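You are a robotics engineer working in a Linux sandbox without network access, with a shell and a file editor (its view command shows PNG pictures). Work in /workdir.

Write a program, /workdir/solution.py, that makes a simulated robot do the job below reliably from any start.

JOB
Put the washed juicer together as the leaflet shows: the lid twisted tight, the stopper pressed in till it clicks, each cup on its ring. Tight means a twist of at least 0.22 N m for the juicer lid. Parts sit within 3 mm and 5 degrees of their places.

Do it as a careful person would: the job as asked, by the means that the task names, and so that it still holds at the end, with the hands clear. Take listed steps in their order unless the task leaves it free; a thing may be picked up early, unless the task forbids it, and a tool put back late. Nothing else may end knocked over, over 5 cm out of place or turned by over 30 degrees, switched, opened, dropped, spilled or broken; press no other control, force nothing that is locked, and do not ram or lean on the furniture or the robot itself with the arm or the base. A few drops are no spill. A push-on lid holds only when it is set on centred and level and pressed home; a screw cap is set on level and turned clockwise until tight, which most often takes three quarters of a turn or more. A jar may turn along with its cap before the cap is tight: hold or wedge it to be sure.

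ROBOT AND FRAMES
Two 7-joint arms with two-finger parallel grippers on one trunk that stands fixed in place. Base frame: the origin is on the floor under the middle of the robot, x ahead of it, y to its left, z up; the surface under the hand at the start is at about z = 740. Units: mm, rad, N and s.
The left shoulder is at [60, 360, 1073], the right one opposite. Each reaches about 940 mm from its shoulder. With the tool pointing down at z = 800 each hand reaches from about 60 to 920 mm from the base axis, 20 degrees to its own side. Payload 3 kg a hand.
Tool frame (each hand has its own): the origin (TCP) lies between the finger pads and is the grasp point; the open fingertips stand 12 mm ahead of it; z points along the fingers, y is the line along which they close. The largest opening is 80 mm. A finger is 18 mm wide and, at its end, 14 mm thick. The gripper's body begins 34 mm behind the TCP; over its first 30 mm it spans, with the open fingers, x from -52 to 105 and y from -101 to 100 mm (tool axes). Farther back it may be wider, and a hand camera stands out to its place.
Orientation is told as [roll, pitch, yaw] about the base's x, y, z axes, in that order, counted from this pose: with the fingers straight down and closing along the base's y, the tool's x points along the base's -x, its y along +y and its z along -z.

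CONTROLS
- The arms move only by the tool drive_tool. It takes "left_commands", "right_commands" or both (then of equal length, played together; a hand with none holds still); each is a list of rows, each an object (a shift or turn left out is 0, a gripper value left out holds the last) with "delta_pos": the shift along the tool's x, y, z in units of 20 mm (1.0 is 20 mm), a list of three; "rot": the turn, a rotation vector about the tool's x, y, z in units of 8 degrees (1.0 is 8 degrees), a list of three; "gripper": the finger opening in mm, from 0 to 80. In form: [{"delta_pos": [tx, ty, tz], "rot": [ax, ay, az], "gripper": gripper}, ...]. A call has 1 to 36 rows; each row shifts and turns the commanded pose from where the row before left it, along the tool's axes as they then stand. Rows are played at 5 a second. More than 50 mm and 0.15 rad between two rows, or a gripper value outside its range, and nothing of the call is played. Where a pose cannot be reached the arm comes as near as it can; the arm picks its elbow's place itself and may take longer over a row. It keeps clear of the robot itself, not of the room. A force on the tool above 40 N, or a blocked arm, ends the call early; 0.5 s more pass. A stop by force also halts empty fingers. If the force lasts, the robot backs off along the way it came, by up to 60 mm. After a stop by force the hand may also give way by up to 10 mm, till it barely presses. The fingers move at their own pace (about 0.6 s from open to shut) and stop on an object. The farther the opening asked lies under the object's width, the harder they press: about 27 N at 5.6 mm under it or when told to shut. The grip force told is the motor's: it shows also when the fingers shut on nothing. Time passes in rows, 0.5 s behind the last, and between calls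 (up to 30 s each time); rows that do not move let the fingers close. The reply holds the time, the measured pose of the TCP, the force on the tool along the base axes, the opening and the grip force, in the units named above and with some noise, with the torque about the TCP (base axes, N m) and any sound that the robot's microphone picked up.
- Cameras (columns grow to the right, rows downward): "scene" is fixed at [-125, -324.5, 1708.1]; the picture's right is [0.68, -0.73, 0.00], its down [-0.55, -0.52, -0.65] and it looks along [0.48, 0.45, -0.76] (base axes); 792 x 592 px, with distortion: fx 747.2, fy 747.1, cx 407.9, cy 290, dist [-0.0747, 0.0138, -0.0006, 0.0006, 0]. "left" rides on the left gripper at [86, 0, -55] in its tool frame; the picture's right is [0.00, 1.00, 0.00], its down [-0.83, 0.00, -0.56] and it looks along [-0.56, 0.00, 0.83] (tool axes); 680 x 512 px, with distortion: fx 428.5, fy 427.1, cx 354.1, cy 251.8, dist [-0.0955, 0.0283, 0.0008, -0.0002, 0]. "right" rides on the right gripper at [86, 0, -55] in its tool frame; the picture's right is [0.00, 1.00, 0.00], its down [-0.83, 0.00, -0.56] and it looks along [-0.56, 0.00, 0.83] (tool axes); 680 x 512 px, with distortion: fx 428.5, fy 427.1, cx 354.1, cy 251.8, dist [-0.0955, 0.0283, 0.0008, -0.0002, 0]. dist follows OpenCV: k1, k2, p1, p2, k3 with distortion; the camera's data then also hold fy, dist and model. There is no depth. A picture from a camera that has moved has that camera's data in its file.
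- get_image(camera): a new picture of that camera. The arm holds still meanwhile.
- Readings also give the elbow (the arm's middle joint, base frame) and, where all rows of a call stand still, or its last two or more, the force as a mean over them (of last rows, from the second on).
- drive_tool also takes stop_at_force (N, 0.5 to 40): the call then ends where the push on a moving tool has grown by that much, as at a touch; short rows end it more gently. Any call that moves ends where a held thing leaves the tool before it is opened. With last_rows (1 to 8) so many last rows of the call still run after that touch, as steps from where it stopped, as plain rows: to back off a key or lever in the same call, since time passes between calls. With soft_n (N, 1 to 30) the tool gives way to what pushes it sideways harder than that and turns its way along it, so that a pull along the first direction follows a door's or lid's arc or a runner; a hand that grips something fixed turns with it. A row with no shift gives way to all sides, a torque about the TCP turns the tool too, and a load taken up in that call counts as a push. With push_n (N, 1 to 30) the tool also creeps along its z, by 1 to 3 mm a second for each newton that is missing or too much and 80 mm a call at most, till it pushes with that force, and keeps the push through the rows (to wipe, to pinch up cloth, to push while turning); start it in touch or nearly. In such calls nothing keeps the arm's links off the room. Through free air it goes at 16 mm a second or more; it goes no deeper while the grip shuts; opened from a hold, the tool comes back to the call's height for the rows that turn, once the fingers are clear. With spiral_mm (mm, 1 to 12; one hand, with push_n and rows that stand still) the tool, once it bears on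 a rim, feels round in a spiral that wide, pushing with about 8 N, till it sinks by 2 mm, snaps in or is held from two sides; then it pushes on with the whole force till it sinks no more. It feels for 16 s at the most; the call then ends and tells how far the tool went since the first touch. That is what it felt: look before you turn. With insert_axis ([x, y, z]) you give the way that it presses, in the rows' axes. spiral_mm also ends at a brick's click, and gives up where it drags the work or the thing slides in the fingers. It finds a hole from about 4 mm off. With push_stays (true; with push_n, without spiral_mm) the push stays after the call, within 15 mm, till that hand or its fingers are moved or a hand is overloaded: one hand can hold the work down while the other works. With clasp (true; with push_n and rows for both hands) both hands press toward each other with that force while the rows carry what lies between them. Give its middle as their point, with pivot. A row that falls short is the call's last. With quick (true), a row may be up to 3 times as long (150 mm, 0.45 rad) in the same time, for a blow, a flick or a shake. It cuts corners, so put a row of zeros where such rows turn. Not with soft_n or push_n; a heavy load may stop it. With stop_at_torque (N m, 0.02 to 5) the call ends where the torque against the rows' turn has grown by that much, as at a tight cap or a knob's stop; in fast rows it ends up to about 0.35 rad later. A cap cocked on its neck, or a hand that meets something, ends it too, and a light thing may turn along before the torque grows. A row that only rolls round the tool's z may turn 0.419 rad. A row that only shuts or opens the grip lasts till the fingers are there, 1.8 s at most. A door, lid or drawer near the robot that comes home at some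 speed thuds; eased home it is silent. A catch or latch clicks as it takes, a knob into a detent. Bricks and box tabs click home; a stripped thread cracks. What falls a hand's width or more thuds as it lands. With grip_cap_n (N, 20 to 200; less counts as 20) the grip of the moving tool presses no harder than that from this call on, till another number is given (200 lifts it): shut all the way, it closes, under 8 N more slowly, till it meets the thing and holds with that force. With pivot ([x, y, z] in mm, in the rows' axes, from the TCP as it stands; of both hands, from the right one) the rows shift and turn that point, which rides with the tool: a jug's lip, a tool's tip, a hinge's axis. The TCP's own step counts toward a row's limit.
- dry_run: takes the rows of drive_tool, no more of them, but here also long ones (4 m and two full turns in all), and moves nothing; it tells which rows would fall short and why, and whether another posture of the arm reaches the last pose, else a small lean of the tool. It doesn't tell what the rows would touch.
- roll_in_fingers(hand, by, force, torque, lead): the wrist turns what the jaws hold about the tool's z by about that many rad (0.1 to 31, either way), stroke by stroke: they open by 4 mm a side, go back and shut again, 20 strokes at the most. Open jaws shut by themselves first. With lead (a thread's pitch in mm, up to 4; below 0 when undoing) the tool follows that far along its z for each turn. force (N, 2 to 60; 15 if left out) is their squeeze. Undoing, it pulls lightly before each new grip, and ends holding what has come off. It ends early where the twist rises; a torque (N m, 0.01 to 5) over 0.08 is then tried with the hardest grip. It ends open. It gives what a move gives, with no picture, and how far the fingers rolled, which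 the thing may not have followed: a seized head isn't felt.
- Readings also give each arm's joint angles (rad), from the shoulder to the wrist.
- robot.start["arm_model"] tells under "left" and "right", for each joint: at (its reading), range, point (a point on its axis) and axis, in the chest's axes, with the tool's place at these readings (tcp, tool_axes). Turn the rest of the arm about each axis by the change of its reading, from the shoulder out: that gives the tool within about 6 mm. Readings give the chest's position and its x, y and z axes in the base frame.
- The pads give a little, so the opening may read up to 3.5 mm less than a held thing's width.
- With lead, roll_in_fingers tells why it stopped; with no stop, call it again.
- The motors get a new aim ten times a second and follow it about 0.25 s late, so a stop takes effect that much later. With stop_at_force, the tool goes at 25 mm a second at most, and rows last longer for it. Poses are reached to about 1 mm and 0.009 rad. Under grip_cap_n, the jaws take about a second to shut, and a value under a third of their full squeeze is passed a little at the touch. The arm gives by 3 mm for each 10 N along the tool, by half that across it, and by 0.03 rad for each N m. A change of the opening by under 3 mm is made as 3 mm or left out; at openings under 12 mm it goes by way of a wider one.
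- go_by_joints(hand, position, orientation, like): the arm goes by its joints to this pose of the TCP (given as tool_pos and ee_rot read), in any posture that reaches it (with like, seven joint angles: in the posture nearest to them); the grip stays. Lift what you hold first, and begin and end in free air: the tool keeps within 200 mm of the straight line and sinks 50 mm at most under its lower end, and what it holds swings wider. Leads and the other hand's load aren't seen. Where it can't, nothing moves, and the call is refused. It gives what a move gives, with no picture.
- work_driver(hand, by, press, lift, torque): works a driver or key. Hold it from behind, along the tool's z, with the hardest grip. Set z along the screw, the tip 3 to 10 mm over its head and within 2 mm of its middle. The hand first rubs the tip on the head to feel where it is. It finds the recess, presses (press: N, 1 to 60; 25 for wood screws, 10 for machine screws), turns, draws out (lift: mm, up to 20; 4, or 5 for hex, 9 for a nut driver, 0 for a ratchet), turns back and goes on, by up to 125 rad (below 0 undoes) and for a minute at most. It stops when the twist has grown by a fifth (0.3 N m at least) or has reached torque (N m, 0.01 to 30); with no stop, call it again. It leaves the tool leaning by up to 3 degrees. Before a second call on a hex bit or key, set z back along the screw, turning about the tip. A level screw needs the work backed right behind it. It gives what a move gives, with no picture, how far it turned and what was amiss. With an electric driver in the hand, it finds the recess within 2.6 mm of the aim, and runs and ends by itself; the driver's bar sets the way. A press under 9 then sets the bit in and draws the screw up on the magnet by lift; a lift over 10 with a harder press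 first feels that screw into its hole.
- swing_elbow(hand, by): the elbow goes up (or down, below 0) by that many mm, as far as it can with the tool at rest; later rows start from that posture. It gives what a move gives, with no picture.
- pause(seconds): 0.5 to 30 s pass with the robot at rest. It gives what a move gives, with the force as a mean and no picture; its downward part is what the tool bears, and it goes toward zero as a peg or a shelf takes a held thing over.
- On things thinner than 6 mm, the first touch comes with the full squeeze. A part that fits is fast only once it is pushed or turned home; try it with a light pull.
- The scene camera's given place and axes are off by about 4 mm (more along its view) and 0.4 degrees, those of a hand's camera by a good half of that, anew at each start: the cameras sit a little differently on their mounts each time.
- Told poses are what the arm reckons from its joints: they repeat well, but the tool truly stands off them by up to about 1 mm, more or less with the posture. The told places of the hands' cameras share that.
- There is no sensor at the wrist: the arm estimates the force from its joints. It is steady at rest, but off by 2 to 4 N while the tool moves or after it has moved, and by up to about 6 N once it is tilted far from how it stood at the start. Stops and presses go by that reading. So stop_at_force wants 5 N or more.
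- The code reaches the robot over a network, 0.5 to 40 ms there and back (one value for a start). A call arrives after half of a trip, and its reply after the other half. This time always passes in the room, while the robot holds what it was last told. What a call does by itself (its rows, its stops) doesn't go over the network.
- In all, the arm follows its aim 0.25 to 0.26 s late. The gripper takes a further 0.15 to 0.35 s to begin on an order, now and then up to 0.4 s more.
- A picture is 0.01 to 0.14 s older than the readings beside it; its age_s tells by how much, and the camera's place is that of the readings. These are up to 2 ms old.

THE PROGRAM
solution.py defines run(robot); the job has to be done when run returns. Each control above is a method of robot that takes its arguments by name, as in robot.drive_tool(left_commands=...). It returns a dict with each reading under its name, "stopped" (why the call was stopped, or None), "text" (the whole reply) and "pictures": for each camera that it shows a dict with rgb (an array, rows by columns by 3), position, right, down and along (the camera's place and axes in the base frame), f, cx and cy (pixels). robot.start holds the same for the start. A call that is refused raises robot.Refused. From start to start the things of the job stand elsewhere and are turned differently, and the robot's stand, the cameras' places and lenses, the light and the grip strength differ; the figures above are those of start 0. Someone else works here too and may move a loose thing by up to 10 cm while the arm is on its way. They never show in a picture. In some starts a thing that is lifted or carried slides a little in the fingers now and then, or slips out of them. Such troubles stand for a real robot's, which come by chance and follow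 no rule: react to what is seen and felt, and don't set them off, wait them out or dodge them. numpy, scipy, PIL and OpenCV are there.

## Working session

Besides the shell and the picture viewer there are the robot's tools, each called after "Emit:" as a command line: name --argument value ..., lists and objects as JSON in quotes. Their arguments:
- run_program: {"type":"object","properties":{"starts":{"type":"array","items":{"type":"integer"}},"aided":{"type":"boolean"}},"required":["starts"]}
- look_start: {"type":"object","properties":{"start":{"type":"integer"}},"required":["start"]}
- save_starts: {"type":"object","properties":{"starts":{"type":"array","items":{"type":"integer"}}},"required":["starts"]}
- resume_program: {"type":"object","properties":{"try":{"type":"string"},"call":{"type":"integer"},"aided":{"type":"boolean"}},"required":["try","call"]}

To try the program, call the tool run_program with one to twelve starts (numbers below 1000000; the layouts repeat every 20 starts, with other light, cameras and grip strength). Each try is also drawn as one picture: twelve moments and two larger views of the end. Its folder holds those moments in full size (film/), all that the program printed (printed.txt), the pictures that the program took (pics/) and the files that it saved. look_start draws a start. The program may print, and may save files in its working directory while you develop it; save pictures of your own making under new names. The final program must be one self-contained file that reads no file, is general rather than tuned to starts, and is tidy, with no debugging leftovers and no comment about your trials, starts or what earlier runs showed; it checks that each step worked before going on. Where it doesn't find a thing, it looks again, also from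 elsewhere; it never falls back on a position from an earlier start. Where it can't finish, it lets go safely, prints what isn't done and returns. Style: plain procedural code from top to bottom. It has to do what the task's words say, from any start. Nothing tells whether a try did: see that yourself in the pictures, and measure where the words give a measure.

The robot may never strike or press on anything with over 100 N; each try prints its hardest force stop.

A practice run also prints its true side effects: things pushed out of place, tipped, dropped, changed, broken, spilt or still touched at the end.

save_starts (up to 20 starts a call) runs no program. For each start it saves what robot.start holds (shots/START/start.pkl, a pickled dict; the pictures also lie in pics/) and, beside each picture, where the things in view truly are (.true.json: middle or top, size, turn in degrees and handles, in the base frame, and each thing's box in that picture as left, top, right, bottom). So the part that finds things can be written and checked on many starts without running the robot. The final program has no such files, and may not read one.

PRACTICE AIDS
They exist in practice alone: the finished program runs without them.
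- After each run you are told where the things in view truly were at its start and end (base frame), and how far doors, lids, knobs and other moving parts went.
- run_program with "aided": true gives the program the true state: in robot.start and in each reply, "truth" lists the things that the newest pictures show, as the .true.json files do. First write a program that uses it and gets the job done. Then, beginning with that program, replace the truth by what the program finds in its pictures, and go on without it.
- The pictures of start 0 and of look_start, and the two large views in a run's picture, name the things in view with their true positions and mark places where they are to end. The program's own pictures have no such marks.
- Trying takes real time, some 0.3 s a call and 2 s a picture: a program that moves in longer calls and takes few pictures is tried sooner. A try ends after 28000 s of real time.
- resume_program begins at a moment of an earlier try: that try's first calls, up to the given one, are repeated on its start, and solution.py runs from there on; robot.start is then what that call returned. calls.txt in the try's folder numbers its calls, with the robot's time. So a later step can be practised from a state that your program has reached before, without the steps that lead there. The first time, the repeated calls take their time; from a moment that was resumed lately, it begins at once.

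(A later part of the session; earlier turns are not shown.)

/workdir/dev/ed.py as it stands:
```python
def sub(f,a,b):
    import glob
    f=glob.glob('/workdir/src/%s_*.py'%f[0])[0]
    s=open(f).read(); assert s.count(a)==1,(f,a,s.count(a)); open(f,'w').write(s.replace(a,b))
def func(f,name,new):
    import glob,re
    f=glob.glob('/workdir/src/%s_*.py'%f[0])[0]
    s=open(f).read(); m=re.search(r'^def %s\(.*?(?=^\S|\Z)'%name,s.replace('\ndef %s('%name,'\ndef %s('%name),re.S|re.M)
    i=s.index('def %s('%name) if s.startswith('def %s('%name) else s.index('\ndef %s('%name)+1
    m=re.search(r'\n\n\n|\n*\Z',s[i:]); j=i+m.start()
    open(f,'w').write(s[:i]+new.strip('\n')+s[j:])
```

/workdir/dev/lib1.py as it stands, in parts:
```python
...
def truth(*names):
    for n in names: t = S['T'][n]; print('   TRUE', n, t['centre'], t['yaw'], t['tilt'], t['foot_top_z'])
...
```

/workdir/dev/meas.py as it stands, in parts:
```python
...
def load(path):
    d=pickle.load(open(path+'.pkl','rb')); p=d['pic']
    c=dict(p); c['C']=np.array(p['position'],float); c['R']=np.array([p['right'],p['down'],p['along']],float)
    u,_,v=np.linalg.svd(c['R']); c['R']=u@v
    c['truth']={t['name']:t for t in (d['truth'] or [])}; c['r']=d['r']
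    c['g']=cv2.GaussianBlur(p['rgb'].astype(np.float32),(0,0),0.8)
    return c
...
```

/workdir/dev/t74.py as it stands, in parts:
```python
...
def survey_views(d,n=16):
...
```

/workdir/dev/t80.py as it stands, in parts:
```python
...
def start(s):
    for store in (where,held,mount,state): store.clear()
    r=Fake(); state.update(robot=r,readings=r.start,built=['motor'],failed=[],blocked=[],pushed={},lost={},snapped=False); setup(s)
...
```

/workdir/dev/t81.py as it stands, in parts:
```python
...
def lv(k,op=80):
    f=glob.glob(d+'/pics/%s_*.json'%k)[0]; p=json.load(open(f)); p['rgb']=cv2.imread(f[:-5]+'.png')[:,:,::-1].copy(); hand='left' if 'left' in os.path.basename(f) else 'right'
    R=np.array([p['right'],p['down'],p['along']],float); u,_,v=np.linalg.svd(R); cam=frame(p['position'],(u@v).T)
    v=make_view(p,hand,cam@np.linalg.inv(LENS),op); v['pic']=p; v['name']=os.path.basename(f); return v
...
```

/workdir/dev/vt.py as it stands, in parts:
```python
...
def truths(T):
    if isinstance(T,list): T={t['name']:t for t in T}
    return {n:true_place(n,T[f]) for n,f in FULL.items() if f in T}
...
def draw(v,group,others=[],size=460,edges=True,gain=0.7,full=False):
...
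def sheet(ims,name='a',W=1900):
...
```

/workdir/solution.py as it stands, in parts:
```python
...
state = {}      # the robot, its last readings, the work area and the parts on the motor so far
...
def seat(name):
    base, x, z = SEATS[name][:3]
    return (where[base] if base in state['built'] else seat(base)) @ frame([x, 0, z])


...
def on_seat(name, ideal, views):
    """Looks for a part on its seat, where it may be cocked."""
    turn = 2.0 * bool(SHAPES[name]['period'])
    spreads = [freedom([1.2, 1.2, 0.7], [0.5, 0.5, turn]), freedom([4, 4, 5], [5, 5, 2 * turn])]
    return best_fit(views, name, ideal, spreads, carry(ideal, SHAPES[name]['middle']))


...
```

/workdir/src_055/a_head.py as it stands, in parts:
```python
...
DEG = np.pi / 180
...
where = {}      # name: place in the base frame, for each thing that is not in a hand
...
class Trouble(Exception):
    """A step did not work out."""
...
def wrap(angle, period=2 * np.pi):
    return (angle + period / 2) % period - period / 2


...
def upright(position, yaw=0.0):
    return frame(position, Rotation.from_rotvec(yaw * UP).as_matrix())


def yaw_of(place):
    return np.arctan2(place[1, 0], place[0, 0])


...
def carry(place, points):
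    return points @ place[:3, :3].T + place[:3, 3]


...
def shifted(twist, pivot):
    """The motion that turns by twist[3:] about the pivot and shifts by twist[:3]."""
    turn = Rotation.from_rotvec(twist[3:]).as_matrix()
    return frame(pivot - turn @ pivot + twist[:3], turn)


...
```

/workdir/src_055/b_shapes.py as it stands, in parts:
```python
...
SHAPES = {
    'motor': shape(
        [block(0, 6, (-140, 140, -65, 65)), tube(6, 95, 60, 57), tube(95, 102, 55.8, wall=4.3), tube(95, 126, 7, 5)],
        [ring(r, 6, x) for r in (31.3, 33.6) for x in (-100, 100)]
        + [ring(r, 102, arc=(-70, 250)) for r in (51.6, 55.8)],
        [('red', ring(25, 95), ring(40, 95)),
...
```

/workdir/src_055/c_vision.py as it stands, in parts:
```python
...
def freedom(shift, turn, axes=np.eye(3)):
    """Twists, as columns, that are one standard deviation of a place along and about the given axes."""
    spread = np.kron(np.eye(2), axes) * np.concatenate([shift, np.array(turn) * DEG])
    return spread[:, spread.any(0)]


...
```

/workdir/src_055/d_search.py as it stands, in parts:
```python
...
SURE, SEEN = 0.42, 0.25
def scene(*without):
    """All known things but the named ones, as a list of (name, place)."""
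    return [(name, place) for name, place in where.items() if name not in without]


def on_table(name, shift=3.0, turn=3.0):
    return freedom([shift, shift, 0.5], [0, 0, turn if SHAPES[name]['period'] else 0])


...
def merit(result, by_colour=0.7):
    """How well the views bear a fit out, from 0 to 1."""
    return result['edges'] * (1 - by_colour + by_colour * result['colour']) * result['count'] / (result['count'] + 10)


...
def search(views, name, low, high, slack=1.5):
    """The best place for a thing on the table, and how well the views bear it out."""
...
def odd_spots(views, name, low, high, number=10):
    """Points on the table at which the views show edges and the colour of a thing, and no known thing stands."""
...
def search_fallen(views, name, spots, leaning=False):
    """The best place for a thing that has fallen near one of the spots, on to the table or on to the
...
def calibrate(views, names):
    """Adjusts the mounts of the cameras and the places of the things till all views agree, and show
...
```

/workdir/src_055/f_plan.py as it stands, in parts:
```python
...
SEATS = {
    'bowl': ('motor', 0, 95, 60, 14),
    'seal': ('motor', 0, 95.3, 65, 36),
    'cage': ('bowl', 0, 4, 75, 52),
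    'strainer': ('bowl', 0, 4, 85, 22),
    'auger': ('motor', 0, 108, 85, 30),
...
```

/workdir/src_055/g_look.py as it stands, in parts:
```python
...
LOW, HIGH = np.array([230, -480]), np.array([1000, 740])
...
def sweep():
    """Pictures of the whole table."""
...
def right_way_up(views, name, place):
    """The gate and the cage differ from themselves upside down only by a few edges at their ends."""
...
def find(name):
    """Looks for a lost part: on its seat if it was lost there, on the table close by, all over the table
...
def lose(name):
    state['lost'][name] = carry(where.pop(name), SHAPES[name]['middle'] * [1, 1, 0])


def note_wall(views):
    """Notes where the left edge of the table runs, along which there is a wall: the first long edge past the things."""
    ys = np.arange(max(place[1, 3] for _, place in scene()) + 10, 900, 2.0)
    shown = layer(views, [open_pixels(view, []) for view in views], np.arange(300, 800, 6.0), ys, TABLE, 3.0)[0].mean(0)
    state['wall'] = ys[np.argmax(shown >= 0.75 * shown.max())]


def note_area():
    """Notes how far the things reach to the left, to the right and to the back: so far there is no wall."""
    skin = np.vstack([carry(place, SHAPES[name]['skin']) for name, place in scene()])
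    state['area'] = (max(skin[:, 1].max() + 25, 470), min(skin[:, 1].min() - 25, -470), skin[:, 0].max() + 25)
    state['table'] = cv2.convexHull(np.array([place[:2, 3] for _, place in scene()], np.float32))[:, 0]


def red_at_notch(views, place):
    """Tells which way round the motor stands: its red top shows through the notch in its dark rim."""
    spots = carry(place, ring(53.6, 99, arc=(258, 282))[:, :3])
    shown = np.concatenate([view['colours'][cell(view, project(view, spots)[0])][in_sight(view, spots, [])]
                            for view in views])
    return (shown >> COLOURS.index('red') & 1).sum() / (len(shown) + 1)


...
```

View /workdir/runs/055_start281/film.png

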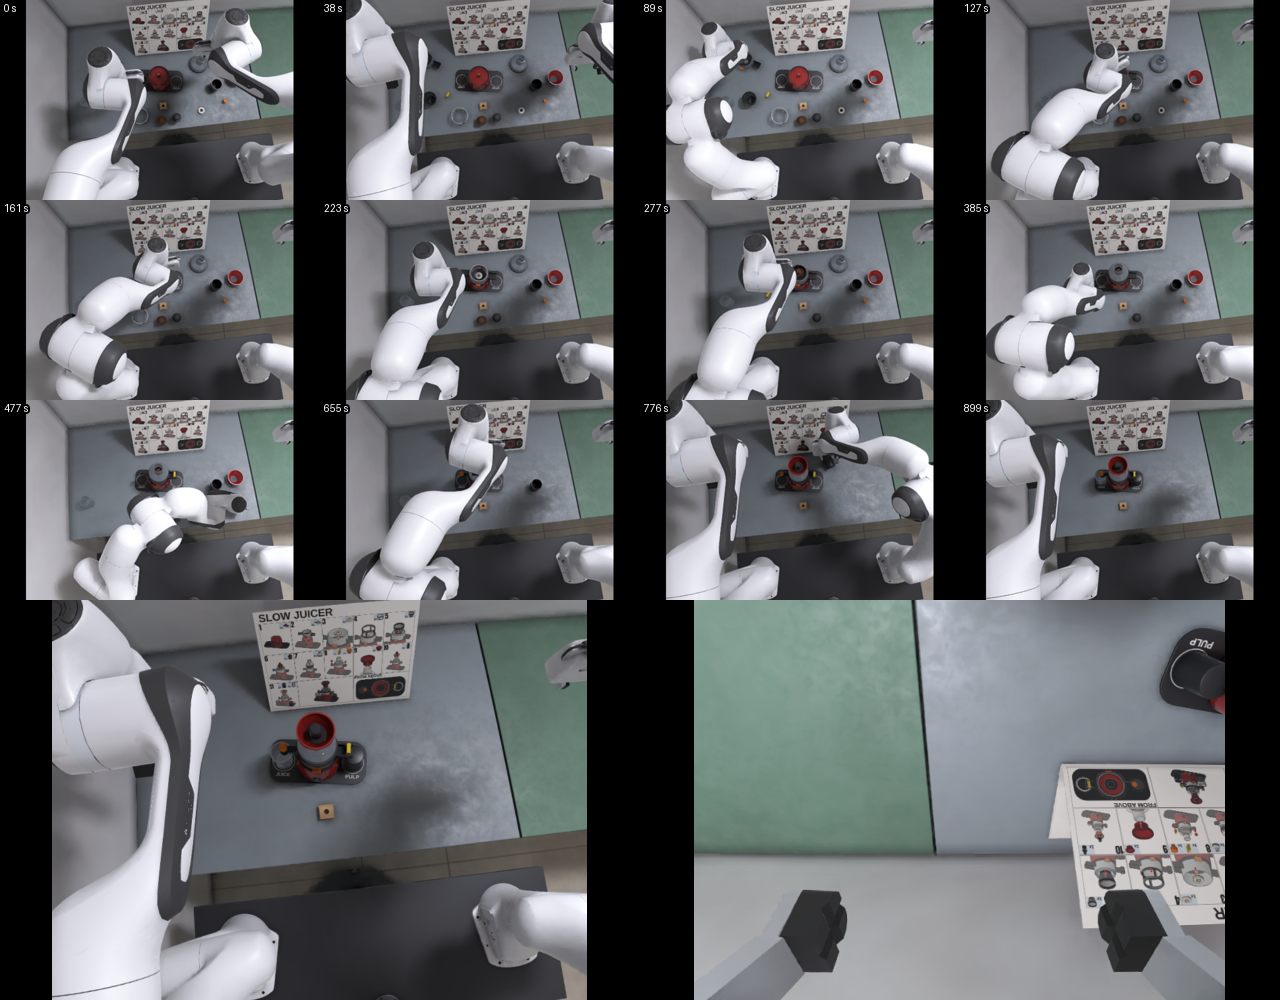

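View /workdir/runs/055_start282/film.png

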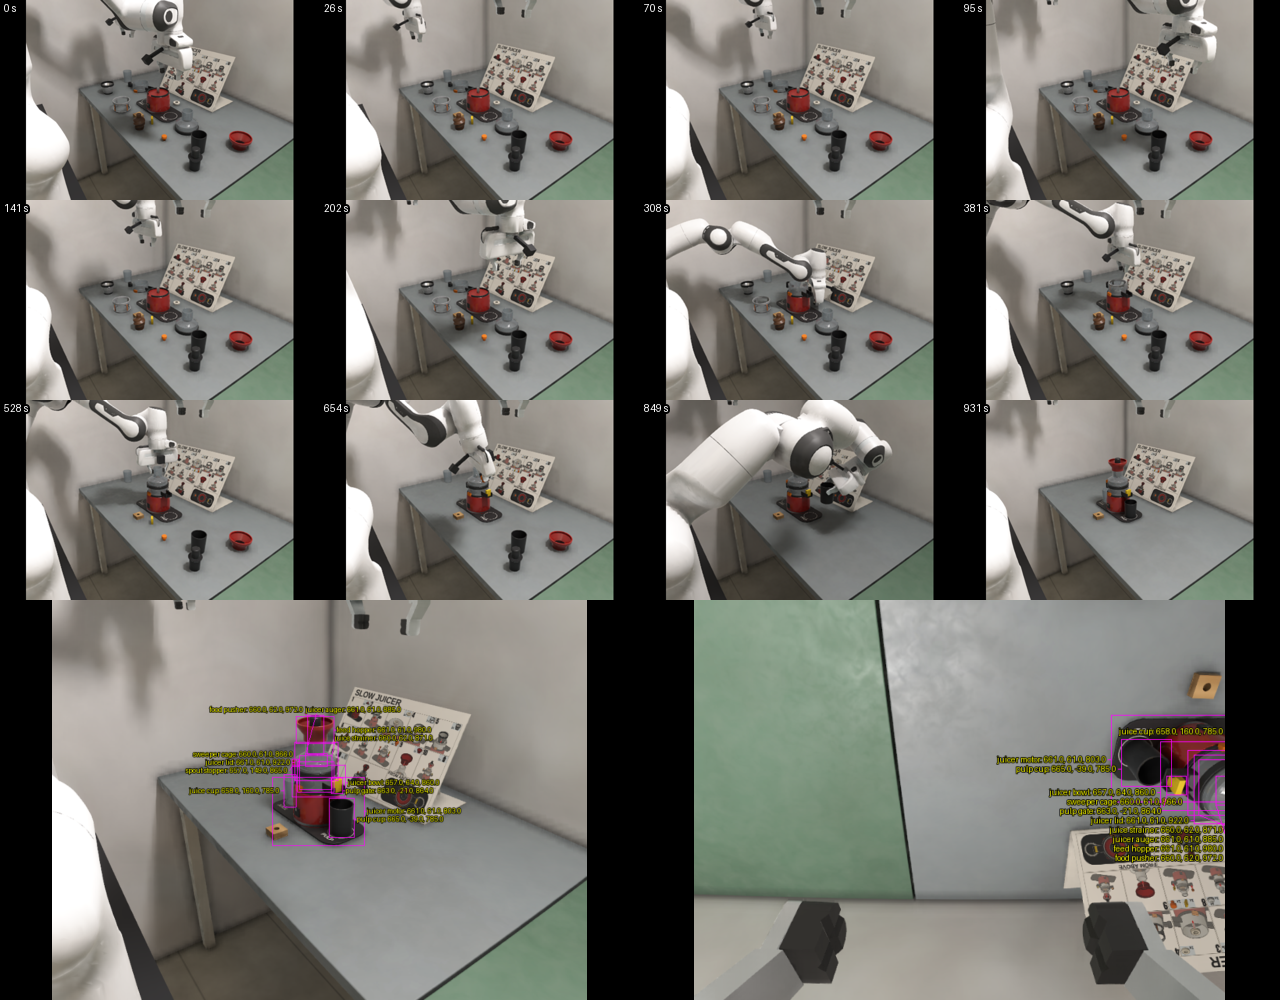

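```bash
cd /workdir/dev; cat /tmp/stress_new.txt | cut -c1-260; export OMP_NUM_THREADS=1 OPENBLAS_NUM_THREADS=1; time python t74.py 055_start282; ls ../runs/055_start282/pics | grep png | head -60 | tr '\n' ' '
```

```text
BAD 25 gate [725.0, -10.0] [751.0, -69.0] 44 RELAY( SHOVE ->[746, -39]) RELAY( SHOVE ->[741, -8]) RELAY( [Trouble: no hand can get at the gate] RELAY( [Trouble: no hand can get at the gate] RELAY( [Trouble: no hand can get at the gate] RELAY( SHOVE ->[746, -39
cases 501 bad 1
16
0.19956944534005064 [662.37072582  64.02623872] 175.79905790165913
   [662.4  64.4] 175.8 edges 0.215 colour 0.923 merit 0.203
   [662.1  63.3] -3.3 edges 0.215 colour 0.904 merit 0.200
   [660.6  60.7] 173.7 edges 0.227 colour 0.936 merit 0.216
   [660.7  60.1] -4.5 edges 0.233 colour 0.900 merit 0.216
173 red [None, 0.0, 0.0, None, None, 0.0, 0.0, 0.0, None, None, None, None, None, 0.3, 0.8, 0.0]
173 dark [None, 1.0, 0.9, None, None, 0.6, 1.0, 0.0, None, None, None, None, None, 1.0, 0.8, 1.0]
-7 red [None, None, None, None, 0.0, 0.0, 0.0, 0.0, None, None, None, None, None, 0.0, 0.0, 0.0]
-7 dark [None, None, None, None, 1.0, 1.0, 1.0, 0.0, None, None, None, None, None, 1.0, 1.0, 1.0]
000_left.png 000_right.png 000_scene.png 008_left.png 011_left.png 014_left.png 018_left.png 021_left.png 025_left.png 028_left.png 031_left.png 040_right.png 043_right.png 046_right.png 050_right.png 053_right.png 056_right.png 060_right.png 063_right.png 073_left.png 077_left.png 080_left.png 083_left.png 087_left.png 090_left.png 093_left.png 097_left.png 106_right.png 110_right.png 113_right.png 116_right.png 120_right.png 123_right.png 126_right.png 130_right.png 141_left.png 144_left.png 148_left.png 151_left.png 154_left.png 157_left.png 161_left.png 164_left.png 174_right.png 178_right.png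 181_right.png 184_right.png 187_right.png 190_right.png 194_right.png 197_right.png 204_right.png 208_right.png 211_right.png 225_left.png 228_left.png 236_left.png 240_left.png 248_left.png 257_left.png 
real	0m13.079s
user	0m12.622s
sys	0m0.444s
```

```bash
cd /workdir/dev; export OMP_NUM_THREADS=1 OPENBLAS_NUM_THREADS=1; cat > _e.py <<'E'
from ed import *
func('g','survey','''def find_motor(views):
    """Finds the motor by its round body, then how its plate is turned, and last which way round it stands."""
    place = search(views, 'motor', LOW, HIGH, 3.0)[1]
    results = [fit(views, 'motor', place @ upright([0, 0, 0], turn), [], on_table('motor', 4), starts=40)
               for turn in np.arange(0, 180, 6) * DEG]
    best = max(results, key=lambda result: result['edges'])
    if merit(best, 0.45) < SEEN:
        raise Trouble('the motor is not to be seen')
    where['motor'] = fit(views, 'motor', best['place'], [], on_table('motor'))['place']
    calibrate(views, ['motor'])
    ways_round = [where['motor'], where['motor'] @ upright([0, 0, 0], np.pi)]
    where['motor'] = max(ways_round, key=lambda way: red_at_notch(views, way))


def survey():
    """Finds all things, and from them the true places of the cameras and the room there is to work in."""
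    views, doubtful = sweep(), []
    find_motor(views)
    for name in list(SHAPES)[1:-2]:
        quality, place = search(views, name, LOW, HIGH, 3.0 if name == 'leaflet' else 1.5)
        if quality > SEEN or name in SEATS:
            where[name] = place
        if name in SEATS and quality < SURE:
            doubtful.append(name)
    for _ in range(2):
        calibrate(views, [name for name in where if name != 'leaflet' and name not in doubtful])
    for name in doubtful:
        lose(name)
    note_wall(views)
    note_area()
    for name in doubtful:
        find(name)
    note_area()
''')
E
python _e.py; cat > t85.py <<'E'
from t74 import *
import vt,re
exec(''.join(open(f).read() for f in sorted(glob.glob('/workdir/src/[e-z]_*.py'))), vars(vt))
G=vars(vt)
runs=sorted([d for d in glob.glob('/workdir/runs/0*') if os.path.isdir(d+'/pics') and int(re.search(r'start(\d+)',d).group(1))>=200 and '054_' not in d],reverse=True)
runs=[d for d in runs if '282' in d]+[d for d in runs if '282' not in d]
R=[]; _fit=G['fit']
def fit(*a,**k): r=_fit(*a,**k); R.append(r); return r
G['fit']=fit
t0=time.time()
for d in runs[int(sys.argv[1])::2]:
    if time.time()-t0>float(sys.argv[2]): break
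    s=int(re.search(r'start(\d+)',d).group(1)); T=truths(pickle.load(open('/workdir/data/%d/truth.pkl'%(20+s%20),'rb')))['motor']
    views=survey_views(d); t=time.time(); R.clear()
    if len(views)<14: continue
    try: G['find_motor'](views)
    except Trouble: print(d,'NOT SEEN'); continue
    sw=R[5:35]; off=lambda r:abs(wrap(yaw_of(r['place'])-yaw_of(T),np.pi))/DEG
    b=max(sw,key=lambda r:r['edges']); w=max([r['edges'] for r in sw if off(r)>12])
    print(d[-12:],s%20,'first %.2f off %.0f'%(merit(max(R[:5],key=merit)),off(max(R[:5],key=merit))),'best %.2f q %.2f wrong %.2f'%(b['edges'],merit(b,.45),w),'err %.1f mm %.1f deg'%(np.linalg.norm((where['motor']-T)[:2,3]),wrap(yaw_of(where['motor'])-yaw_of(T))/DEG),'%.0fs'%(time.time()-t),flush=True)
E
python t85.py 0 150 > /tmp/b0 2>&1 & python t85.py 1 150 > /tmp/b1 2>&1; wait; cat /tmp/b0 /tmp/b1
```

```text
055_start282 2 first 0.20 off 84 best 0.44 q 0.39 wrong 0.22 err 0.7 mm 0.3 deg 17s
055_start280 0 first 0.49 off 0 best 0.60 q 0.54 wrong 0.27 err 0.2 mm 0.2 deg 15s
055_start278 18 first 0.46 off 0 best 0.53 q 0.50 wrong 0.23 err 0.9 mm 0.5 deg 21s
053_start277 17 first 0.44 off 1 best 0.54 q 0.47 wrong 0.24 err 1.4 mm 0.2 deg 17s
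053_start275 15 first 0.52 off 0 best 0.59 q 0.55 wrong 0.25 err 2.2 mm 0.3 deg 17s
053_start273 13 first 0.48 off 1 best 0.57 q 0.53 wrong 0.23 err 2.1 mm 0.1 deg 16s
052_start283 3 first 0.50 off 0 best 0.55 q 0.52 wrong 0.24 err 0.3 mm -0.0 deg 16s
052_start269 9 first 0.50 off 0 best 0.56 q 0.53 wrong 0.26 err 2.3 mm 0.1 deg 20s
055_start281 1 first 0.53 off 0 best 0.62 q 0.57 wrong 0.28 err 0.8 mm -0.3 deg 21s
055_start279 19 first 0.51 off 0 best 0.58 q 0.54 wrong 0.28 err 2.0 mm -0.0 deg 21s
055_start273 13 first 0.46 off 1 best 0.56 q 0.51 wrong 0.22 err 2.2 mm 0.1 deg 18s
053_start276 16 first 0.50 off 1 best 0.59 q 0.53 wrong 0.25 err 1.1 mm 0.3 deg 17s
053_start274 14 first 0.40 off 1 best 0.49 q 0.43 wrong 0.24 err 0.9 mm 0.2 deg 20s
053_start271 11 first 0.38 off 1 best 0.44 q 0.40 wrong 0.25 err 2.0 mm 0.2 deg 16s
052_start270 10 first 0.49 off 0 best 0.56 q 0.51 wrong 0.23 err 1.6 mm 0.0 deg 20s
```

```bash
cd /workdir/dev; export OMP_NUM_THREADS=1 OPENBLAS_NUM_THREADS=1; cat > t86.py <<'E'
from t81 import *
import t81
d=t81.d='/workdir/runs/055_start281'
views=survey_views(d); state.update(area=(470,-470,900),wall=np.inf,built=['motor'],lost={},failed=[],blocked=[])
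G['sweep']=lambda:views; G['survey']()
print('motor',where['motor'][:3,3].round(1),yaw_of(where['motor'])/DEG)
for n in SEATS: where[n]=seat(n); state['built'].append(n)
ks=sorted([os.path.basename(f).split('_')[0] for f in glob.glob(d+'/pics/*.json')],key=int)
ims=[]
for k in ks[-12:]:
    v=lv(k,76); out=[]
    for n in ('pulp cup','juice cup','stopper','gate','hopper','pusher'):
        q,p=on_seat(n,where[n],[v])
        if q>0.35: out.append('%s q%.2f %s'%(n,q,(p-where[n])[:3,3].round(1).tolist()))
    print(v['name'],out); ims.append(cv2.resize(v['pic']['rgb'][:,:,::-1],None,fx=.55,fy=.55))
sheet(ims,'e281',1500)
E
python t77.py 055_start282 > /tmp/c0 2>&1 & python t86.py > /tmp/c1 2>&1; wait; cat /tmp/c0 /tmp/c1; cd ..; python dev/build.py final; awk 'length>120' solution.py; cp solution.py solution_056.py; cp -r src src_056
```

```text
055_start282 2 wall -11 doubt []  [] 86s
motor [535.3 107.3 740. ] -98.41739838645502
671_right.json []
685_left.json []
694_left.json []
697_left.json []
708_left.json ['gate q0.70 [0.8, -1.2, 1.1]']
713_left.json ['pulp cup q0.38 [-1.0, 0.4, -0.5]', 'gate q0.65 [0.6, 0.0, -0.4]']
719_left.json ['gate q0.47 [0.9, -0.8, 0.3]']
728_left.json []
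732_left.json []
743_left.json ['stopper q0.68 [-0.9, 1.8, -0.1]']
748_left.json ['juice cup q0.64 [0.5, 0.9, 2.7]', 'stopper q0.72 [-0.8, 1.8, -0.1]']
752_left.json ['juice cup q0.80 [0.2, 0.6, -0.0]', 'stopper q0.61 [-0.8, 1.4, 0.4]']
1964 lines
```

View /workdir/pics/e281.png

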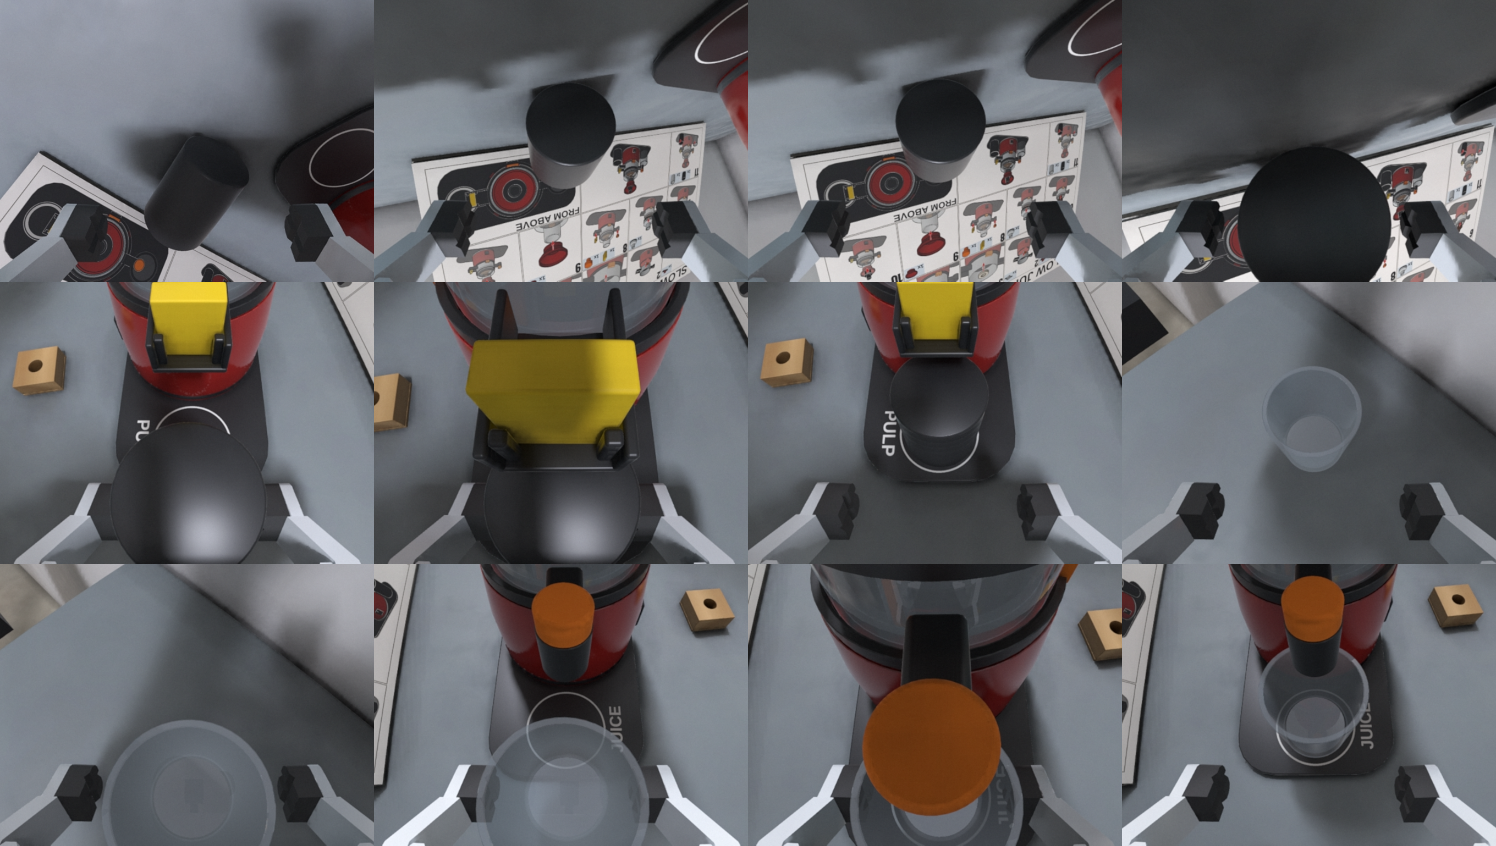

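```bash
cd /workdir/dev; export OMP_NUM_THREADS=1 OPENBLAS_NUM_THREADS=1; python - <<'E'
import glob,os,cv2,numpy as np
fs=sorted(glob.glob('/workdir/runs/055_start281/pics/*.png'),key=lambda f:int(os.path.basename(f).split('_')[0]))
fs=[f for f in fs if int(os.path.basename(f).split('_')[0])<=697][-42:]
ims=[]
for f in fs:
    im=cv2.resize(cv2.imread(f),(272,205),interpolation=cv2.INTER_AREA); im=(255*(im/255.)**0.6).astype(np.uint8); cv2.putText(im,os.path.basename(f)[:-4],(3,14),0,0.5,(0,255,255),1); ims.append(im)
cv2.imwrite('/tmp/m.png',np.vstack([np.hstack(ims[i:i+7]) for i in range(0,42,7)]))
E
sed -n 80,200p ../src/c_vision.py
```

```text
    return np.round(np.arctan2(normals[..., 1], normals[..., 0]) * SECTORS / np.pi).astype(np.intp) % SECTORS


def normals_of(view, points, tangents):
    along = unit(project(view, points + 0.1 * tangents)[0] - project(view, points)[0])
    return along[..., ::-1] * [-1, 1]


def in_sight(view, points, things):
    """Which points lie in the picture with none of the things, a list of (name, place), before them."""
    eye = camera_of(view)[:3, 3]
    free = in_picture(view, project(view, points)[0])
    rays, length = unit(eye - points), np.linalg.norm(eye - points, axis=1)
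    for name, place in things + view['fingers']:
        middle, reach = carry(place, SHAPES[name]['middle']), SHAPES[name]['reach']
        closest = ((middle - points) * rays).sum(1)
        chord = np.sqrt(np.maximum(reach ** 2 - ((middle - points) ** 2).sum(1) + closest ** 2, 0))
        first, last = np.maximum(closest - chord, 1.5), np.minimum(closest + chord, length)
        hit = np.nonzero(free & (last > first))[0]
        if len(hit):
            steps = first[hit, None] + (last - first)[hit, None] * np.linspace(0, 1, 64) ** 1.3
            path = local(place, points[hit, None] + steps[..., None] * rays[hit, None])
            free[hit] = gap(name, path.astype(np.float32), True).min(1) > (1.0 if name == 'finger' else -0.3)
    return free


def edges_from(eye, name, place):
    """The edges of a thing as seen from the eye: points and tangents in the base frame."""
    eye, model = local(place, eye), SHAPES[name]
    edges = [model['edges']]
    cones = [(*s['low'], s['z'][0], *s['high'], s['z'][1], s['x']) for s in model['solids'] if 'x' in s]
    for r0, z0, r1, z1, x in cones if tilt_of(place) > FALLEN else model['flanks']:
        cosine = (r0 + (r1 - r0) / (z1 - z0) * (eye[2] - z0)) / max(np.hypot(eye[0] - x, eye[1]), 1e-6)
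        for side in (1, -1) if abs(cosine) < 0.9 else ():
            out = heading(np.arctan2(eye[1], eye[0] - x) + side * np.arccos(cosine))
            edges.append(line(r0 * out + [x, 0, z0], r1 * out + [x, 0, z1]))
    edges = np.vstack(edges)
    return carry(place, edges[:, :3]), edges[:, 3:] @ place[:3, :3].T


def pixel_rates(view, points, pivot):
    """How the pixels of points change with each of the six parts of a twist about the pivot."""
    steps = [0.1 * axis + 0 * points for axis in np.eye(3)]
    steps += [np.cross(1e-3 * axis, points - pivot) for axis in np.eye(3)]
    rates = np.stack([project(view, points + step)[0] - project(view, points)[0] for step in steps], -1)
    return rates / np.repeat([0.1, 1e-3], 3)


def expected(view, name, place, others, pivot):
    """What the view should show of a thing: its edges and its coloured points."""
    points, tangents = edges_from(camera_of(view)[:3, 3], name, place)
    paint = SHAPES[name]['coat' if tilt_of(place) > FALLEN else 'paint']
    colours = np.concatenate([np.full(len(spots), COLOURS.index(colour)) for colour, spots in paint])
    spots = carry(place, np.vstack([spots for _, spots in paint]))
    free = in_sight(view, np.vstack([points, spots]), [(name, place)] + others)
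    edge_free, spot_free = free[:len(points)], free[len(points):]
    points, spots = points[edge_free], spots[spot_free]
    pixels, depth = project(view, points)
    normals = normals_of(view, points, tangents[edge_free])
    return dict(view=view, pixels=pixels, normals=normals, sectors=sector_of(normals),
                rates=pixel_rates(view, points, pivot), slack=np.hypot(0.8, 0.25 * view['lens'][0, 0] / depth),
                colours=colours[spot_free], spots=project(view, spots)[0], spot_rates=pixel_rates(view, spots, pivot))


def misses(model, twists):
    """For each twist: the way from each expected edge point to the nearest edge, across it and in all."""
    view = model['view']
    pixels = model['pixels'] + np.tensordot(twists, model['rates'], (1, 2))
    way = view['points'][view['nearest'][(model['sectors'], *cell(view, pixels))]] - pixels
    across = (way * model['normals']).sum(-1)
    return across, np.maximum(abs(across), np.linalg.norm(way, axis=-1) - 1.0)


def colours_met(model, twists):
    """For each twist: how many of the expected coloured points show their colour."""
    view, pixels = model['view'], model['spots'] + np.tensordot(twists, model['spot_rates'], (1, 2))
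    return (view['colours'][cell(view, pixels)] >> model['colours'] & 1).sum(1)


def freedom(shift, turn, axes=np.eye(3)):
    """Twists, as columns, that are one standard deviation of a place along and about the given axes."""
    spread = np.kron(np.eye(2), axes) * np.concatenate([shift, np.array(turn) * DEG])
    return spread[:, spread.any(0)]


def fit(views, name, place, others, spread, pivot=None, starts=120):
    """Moves a thing, within the spread, till its edges lie on those of the views. Gives its new place,
    the shares of its edges and colours that the views bear out, and the count of the edges' points."""
    pivot = place[:3, 3] if pivot is None else pivot
    motion, best, size = np.eye(4), np.zeros(spread.shape[1]), spread.shape[1]
    for scatter, widths in ((1.2, (4, 3, 2, 1.5, 1, 1)), (0.25, (2, 1.5, 1, 1, 1))):
        models = [expected(view, name, motion @ place, others, carry(motion, pivot)) for view in views]
        models = [model for model in models if len(model['pixels']) > 5]
        count = sum(len(model['pixels']) for model in models)
        if not models:
            return dict(place=motion @ place, edges=0.0, colour=0.0, count=0, models=[])
        weight = min(0.5, 8 / count ** 0.5)
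        tries = scatter * rng.standard_normal((starts if scatter > 1 else starts // 4, size))
        tries[0] = 0
        for width in widths:
            normal, pull = np.eye(size), -(best + tries)
            for model in models:
                rates = np.einsum('ni,nij->nj', model['normals'], model['rates']) @ spread
                across, apart = misses(model, tries @ spread.T)
                slack = width * model['slack']
                trust = weight * np.exp(-0.5 * (apart / slack) ** 2) / model['slack'] ** 2
                normal = normal + np.tensordot(trust, rates[:, :, None] * rates[:, None], 1)
                pull = pull + (trust * across) @ rates
            tries = tries + np.linalg.solve(normal, pull[..., None])[..., 0]
        twists = tries @ spread.T
        edges = sum(np.exp(-0.5 * (misses(m, twists)[1] / m['slack']) ** 2).sum(1) for m in models)
        colour = sum(colours_met(m, twists) for m in models)
        k = np.argmax(weight * (edges + 0.3 * colour) - 0.5 * ((best + tries) ** 2).sum(1))
        best, motion = best + tries[k], shifted(twists[k], carry(motion, pivot)) @ motion
    spots = sum(len(model['spots']) for model in models)
    return dict(place=motion @ place, edges=edges[k] / count, colour=(colour[k] + 0.5) / (spots + 1), count=count,
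                models=models, twist=twists[k])
```

View /tmp/m.png

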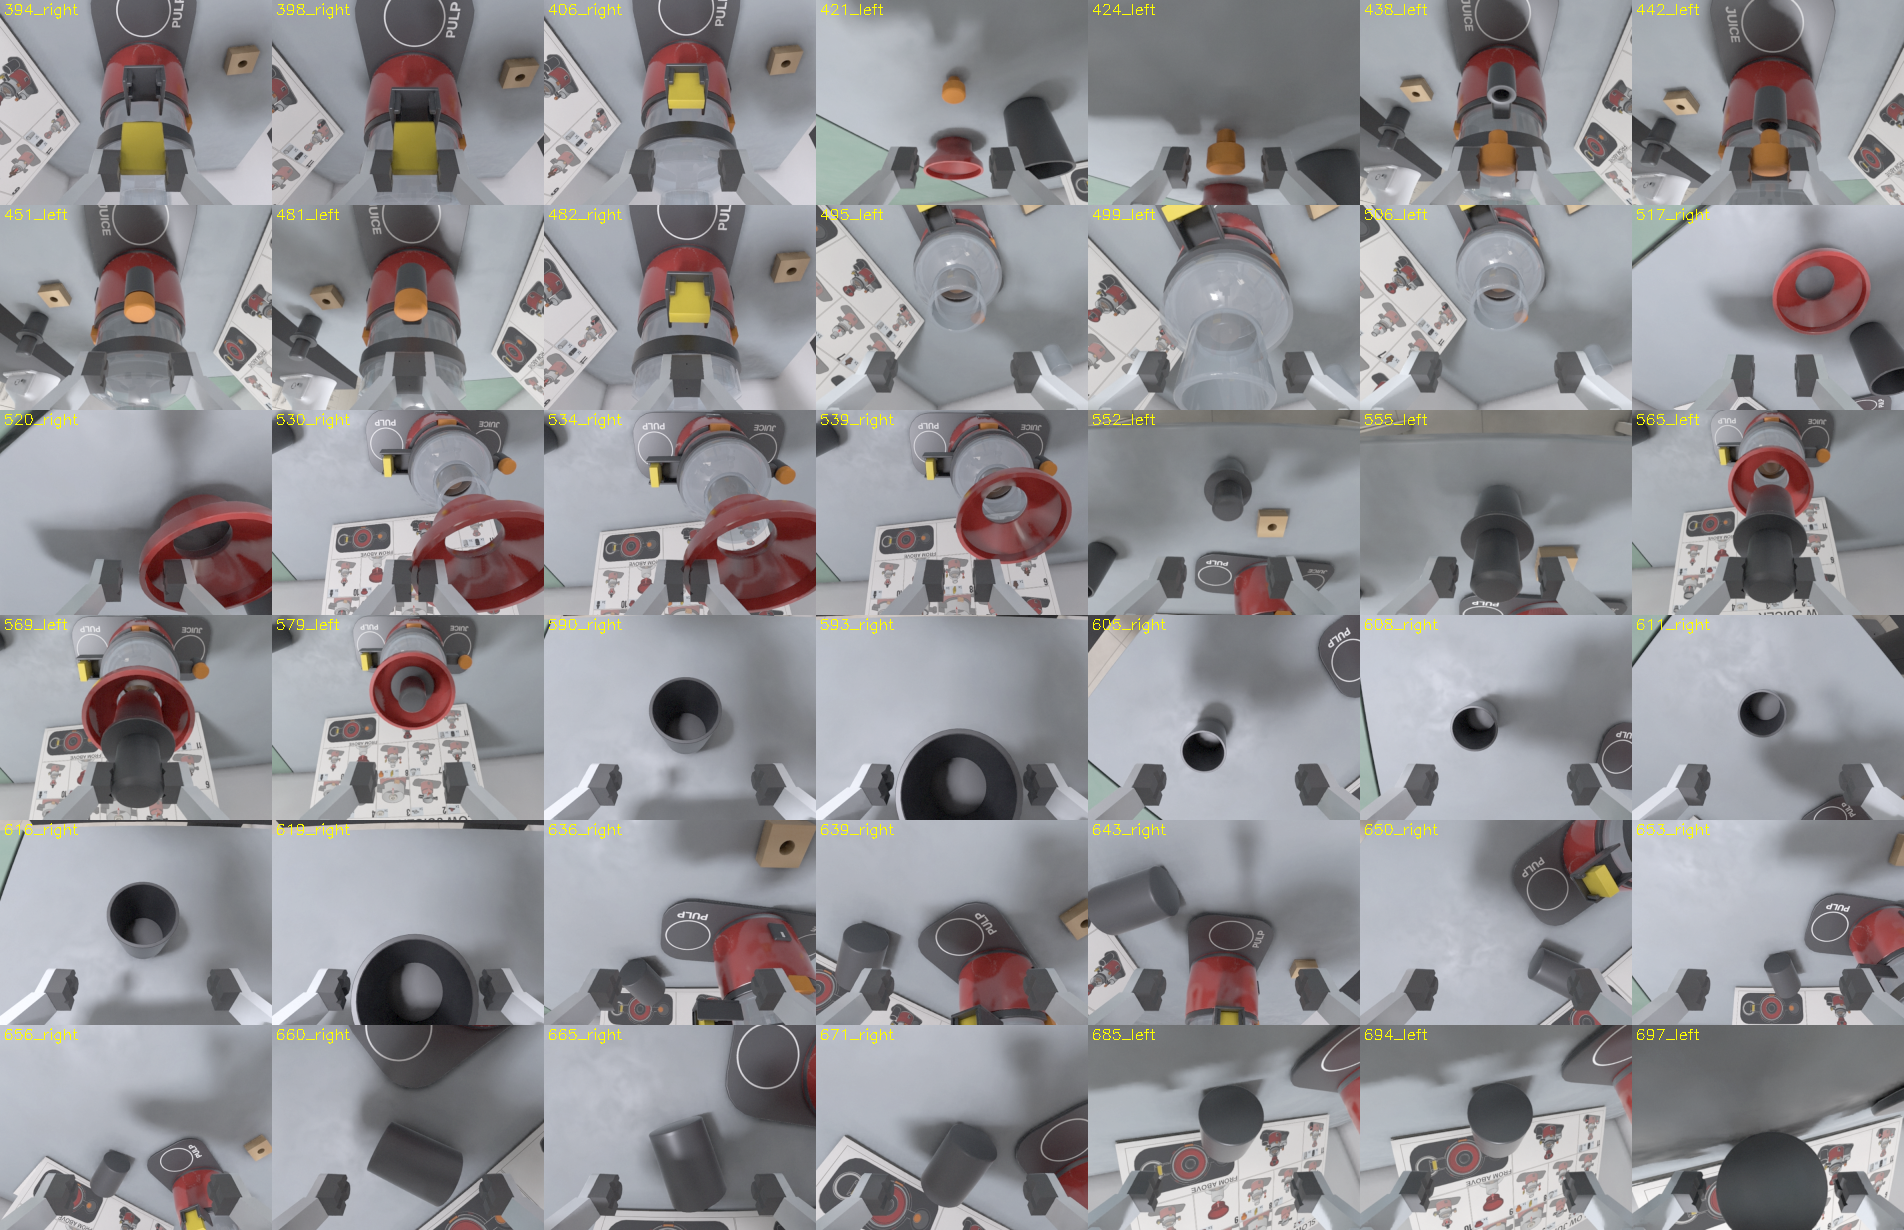

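```bash
cd /workdir/dev; export OMP_NUM_THREADS=1 OPENBLAS_NUM_THREADS=1; cat > t87.py <<'E'
from t81 import *
import t81
d=t81.d='/workdir/runs/055_start281'
T=truths(pickle.load(open('/workdir/data/21/truth.pkl','rb')))
views=survey_views(d); state.update(area=(470,-470,900),wall=np.inf,built=['motor'],lost={},failed=[],blocked=[])
where.update({k:T[k] for k in ('motor','leaflet','block','juice cup','hopper','strainer','pusher','gate')})
for _ in range(2): calibrate(views,[k for k in where if k!='leaflet'])
for n in list(SEATS)[:10]: where[n]=seat(n); state['built'].append(n)
pickle.dump((where,mount,state),open('/tmp/s281.pkl','wb'))
n='pulp cup'; vs=[lv(k) for k in ('660','665','671')]
sp=odd_spots(vs,n,np.array([550,-200]),np.array([750,0]),2); print(np.round(sp))
q,p=search_fallen(vs,n,sp); print(q,carry(p,SHAPES[n]['middle']),p[:3,2])
pickle.dump(p,open('/tmp/p281.pkl','wb'))
mid=SHAPES[n]['middle']
ims=[]
for way in (p,p@shifted(np.array([0,0,0,0,np.pi,0]),mid)):
  for V in (vs,[lv('685')],[lv('697')]):
    out=[]
    for _ in range(3):
        r=fit(V,n,way,scene(n),freedom([2.5,2.5,1.5],[4,4,4]),carry(way,mid)); out.append('%.2f/%d'%(r['edges'],r['count']))
    print(r['place'][:3,2].round(2),len(V),out); ims+=[draw(v,[(n,r['place'])],size=300) for v in V]
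sheet(ims,'a',1550)
print(right_way_up(vs,n,p))
E
time python t87.py; grep -l "cup is not in" ../runs/*/printed.txt
```

```text
[[582. -40. 740.]
 [594. -72. 740.]]
0.3496370094588874 [624.68999719 -75.69762847 767.69707618] [-0.94143313 -0.33525861 -0.03612919]
[-0.93 -0.36 -0.1 ] 3 ['0.46/552', '0.47/552', '0.45/552']
[-0.96 -0.27  0.02] 1 ['0.36/199', '0.37/199', '0.37/199']
[-0.95 -0.32 -0.02] 1 ['0.59/84', '0.59/84', '0.59/84']
[0.95 0.31 0.04] 3 ['0.71/435', '0.71/435', '0.71/435']
[0.95 0.31 0.04] 1 ['0.85/149', '0.85/149', '0.85/149']
[0.95 0.32 0.02] 1 ['0.96/41', '0.96/41', '0.96/41']
(np.float64(0.5404322801087476), array([[-4.03118939e-02,  3.08575074e-01,  9.50345398e-01,
         5.87832650e+02],
       [-2.01999105e-02, -9.51175818e-01,  3.07987867e-01,
        -8.61199471e+01],
       [ 9.98982940e-01, -6.78131779e-03,  4.45768875e-02,
         7.67316795e+02],
       [ 0.00000000e+00,  0.00000000e+00,  0.00000000e+00,
         1.00000000e+00]]))
../runs/028_start66/printed.txt
../runs/028_start69/printed.txt
../runs/028_start70/printed.txt
../runs/028_start71/printed.txt
../runs/031_start66/printed.txt
../runs/033_start105/printed.txt
../runs/037_start214/printed.txt
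../runs/039_start212/printed.txt
../runs/039_start215/printed.txt
../runs/039_start217/printed.txt
../runs/047_start242/printed.txt
../runs/051_start264/printed.txt
../runs/053_start274/printed.txt
../runs/055_start280/printed.txt
../runs/055_start281/printed.txt
real	0m10.529s
user	0m10.346s
sys	0m0.427s
```

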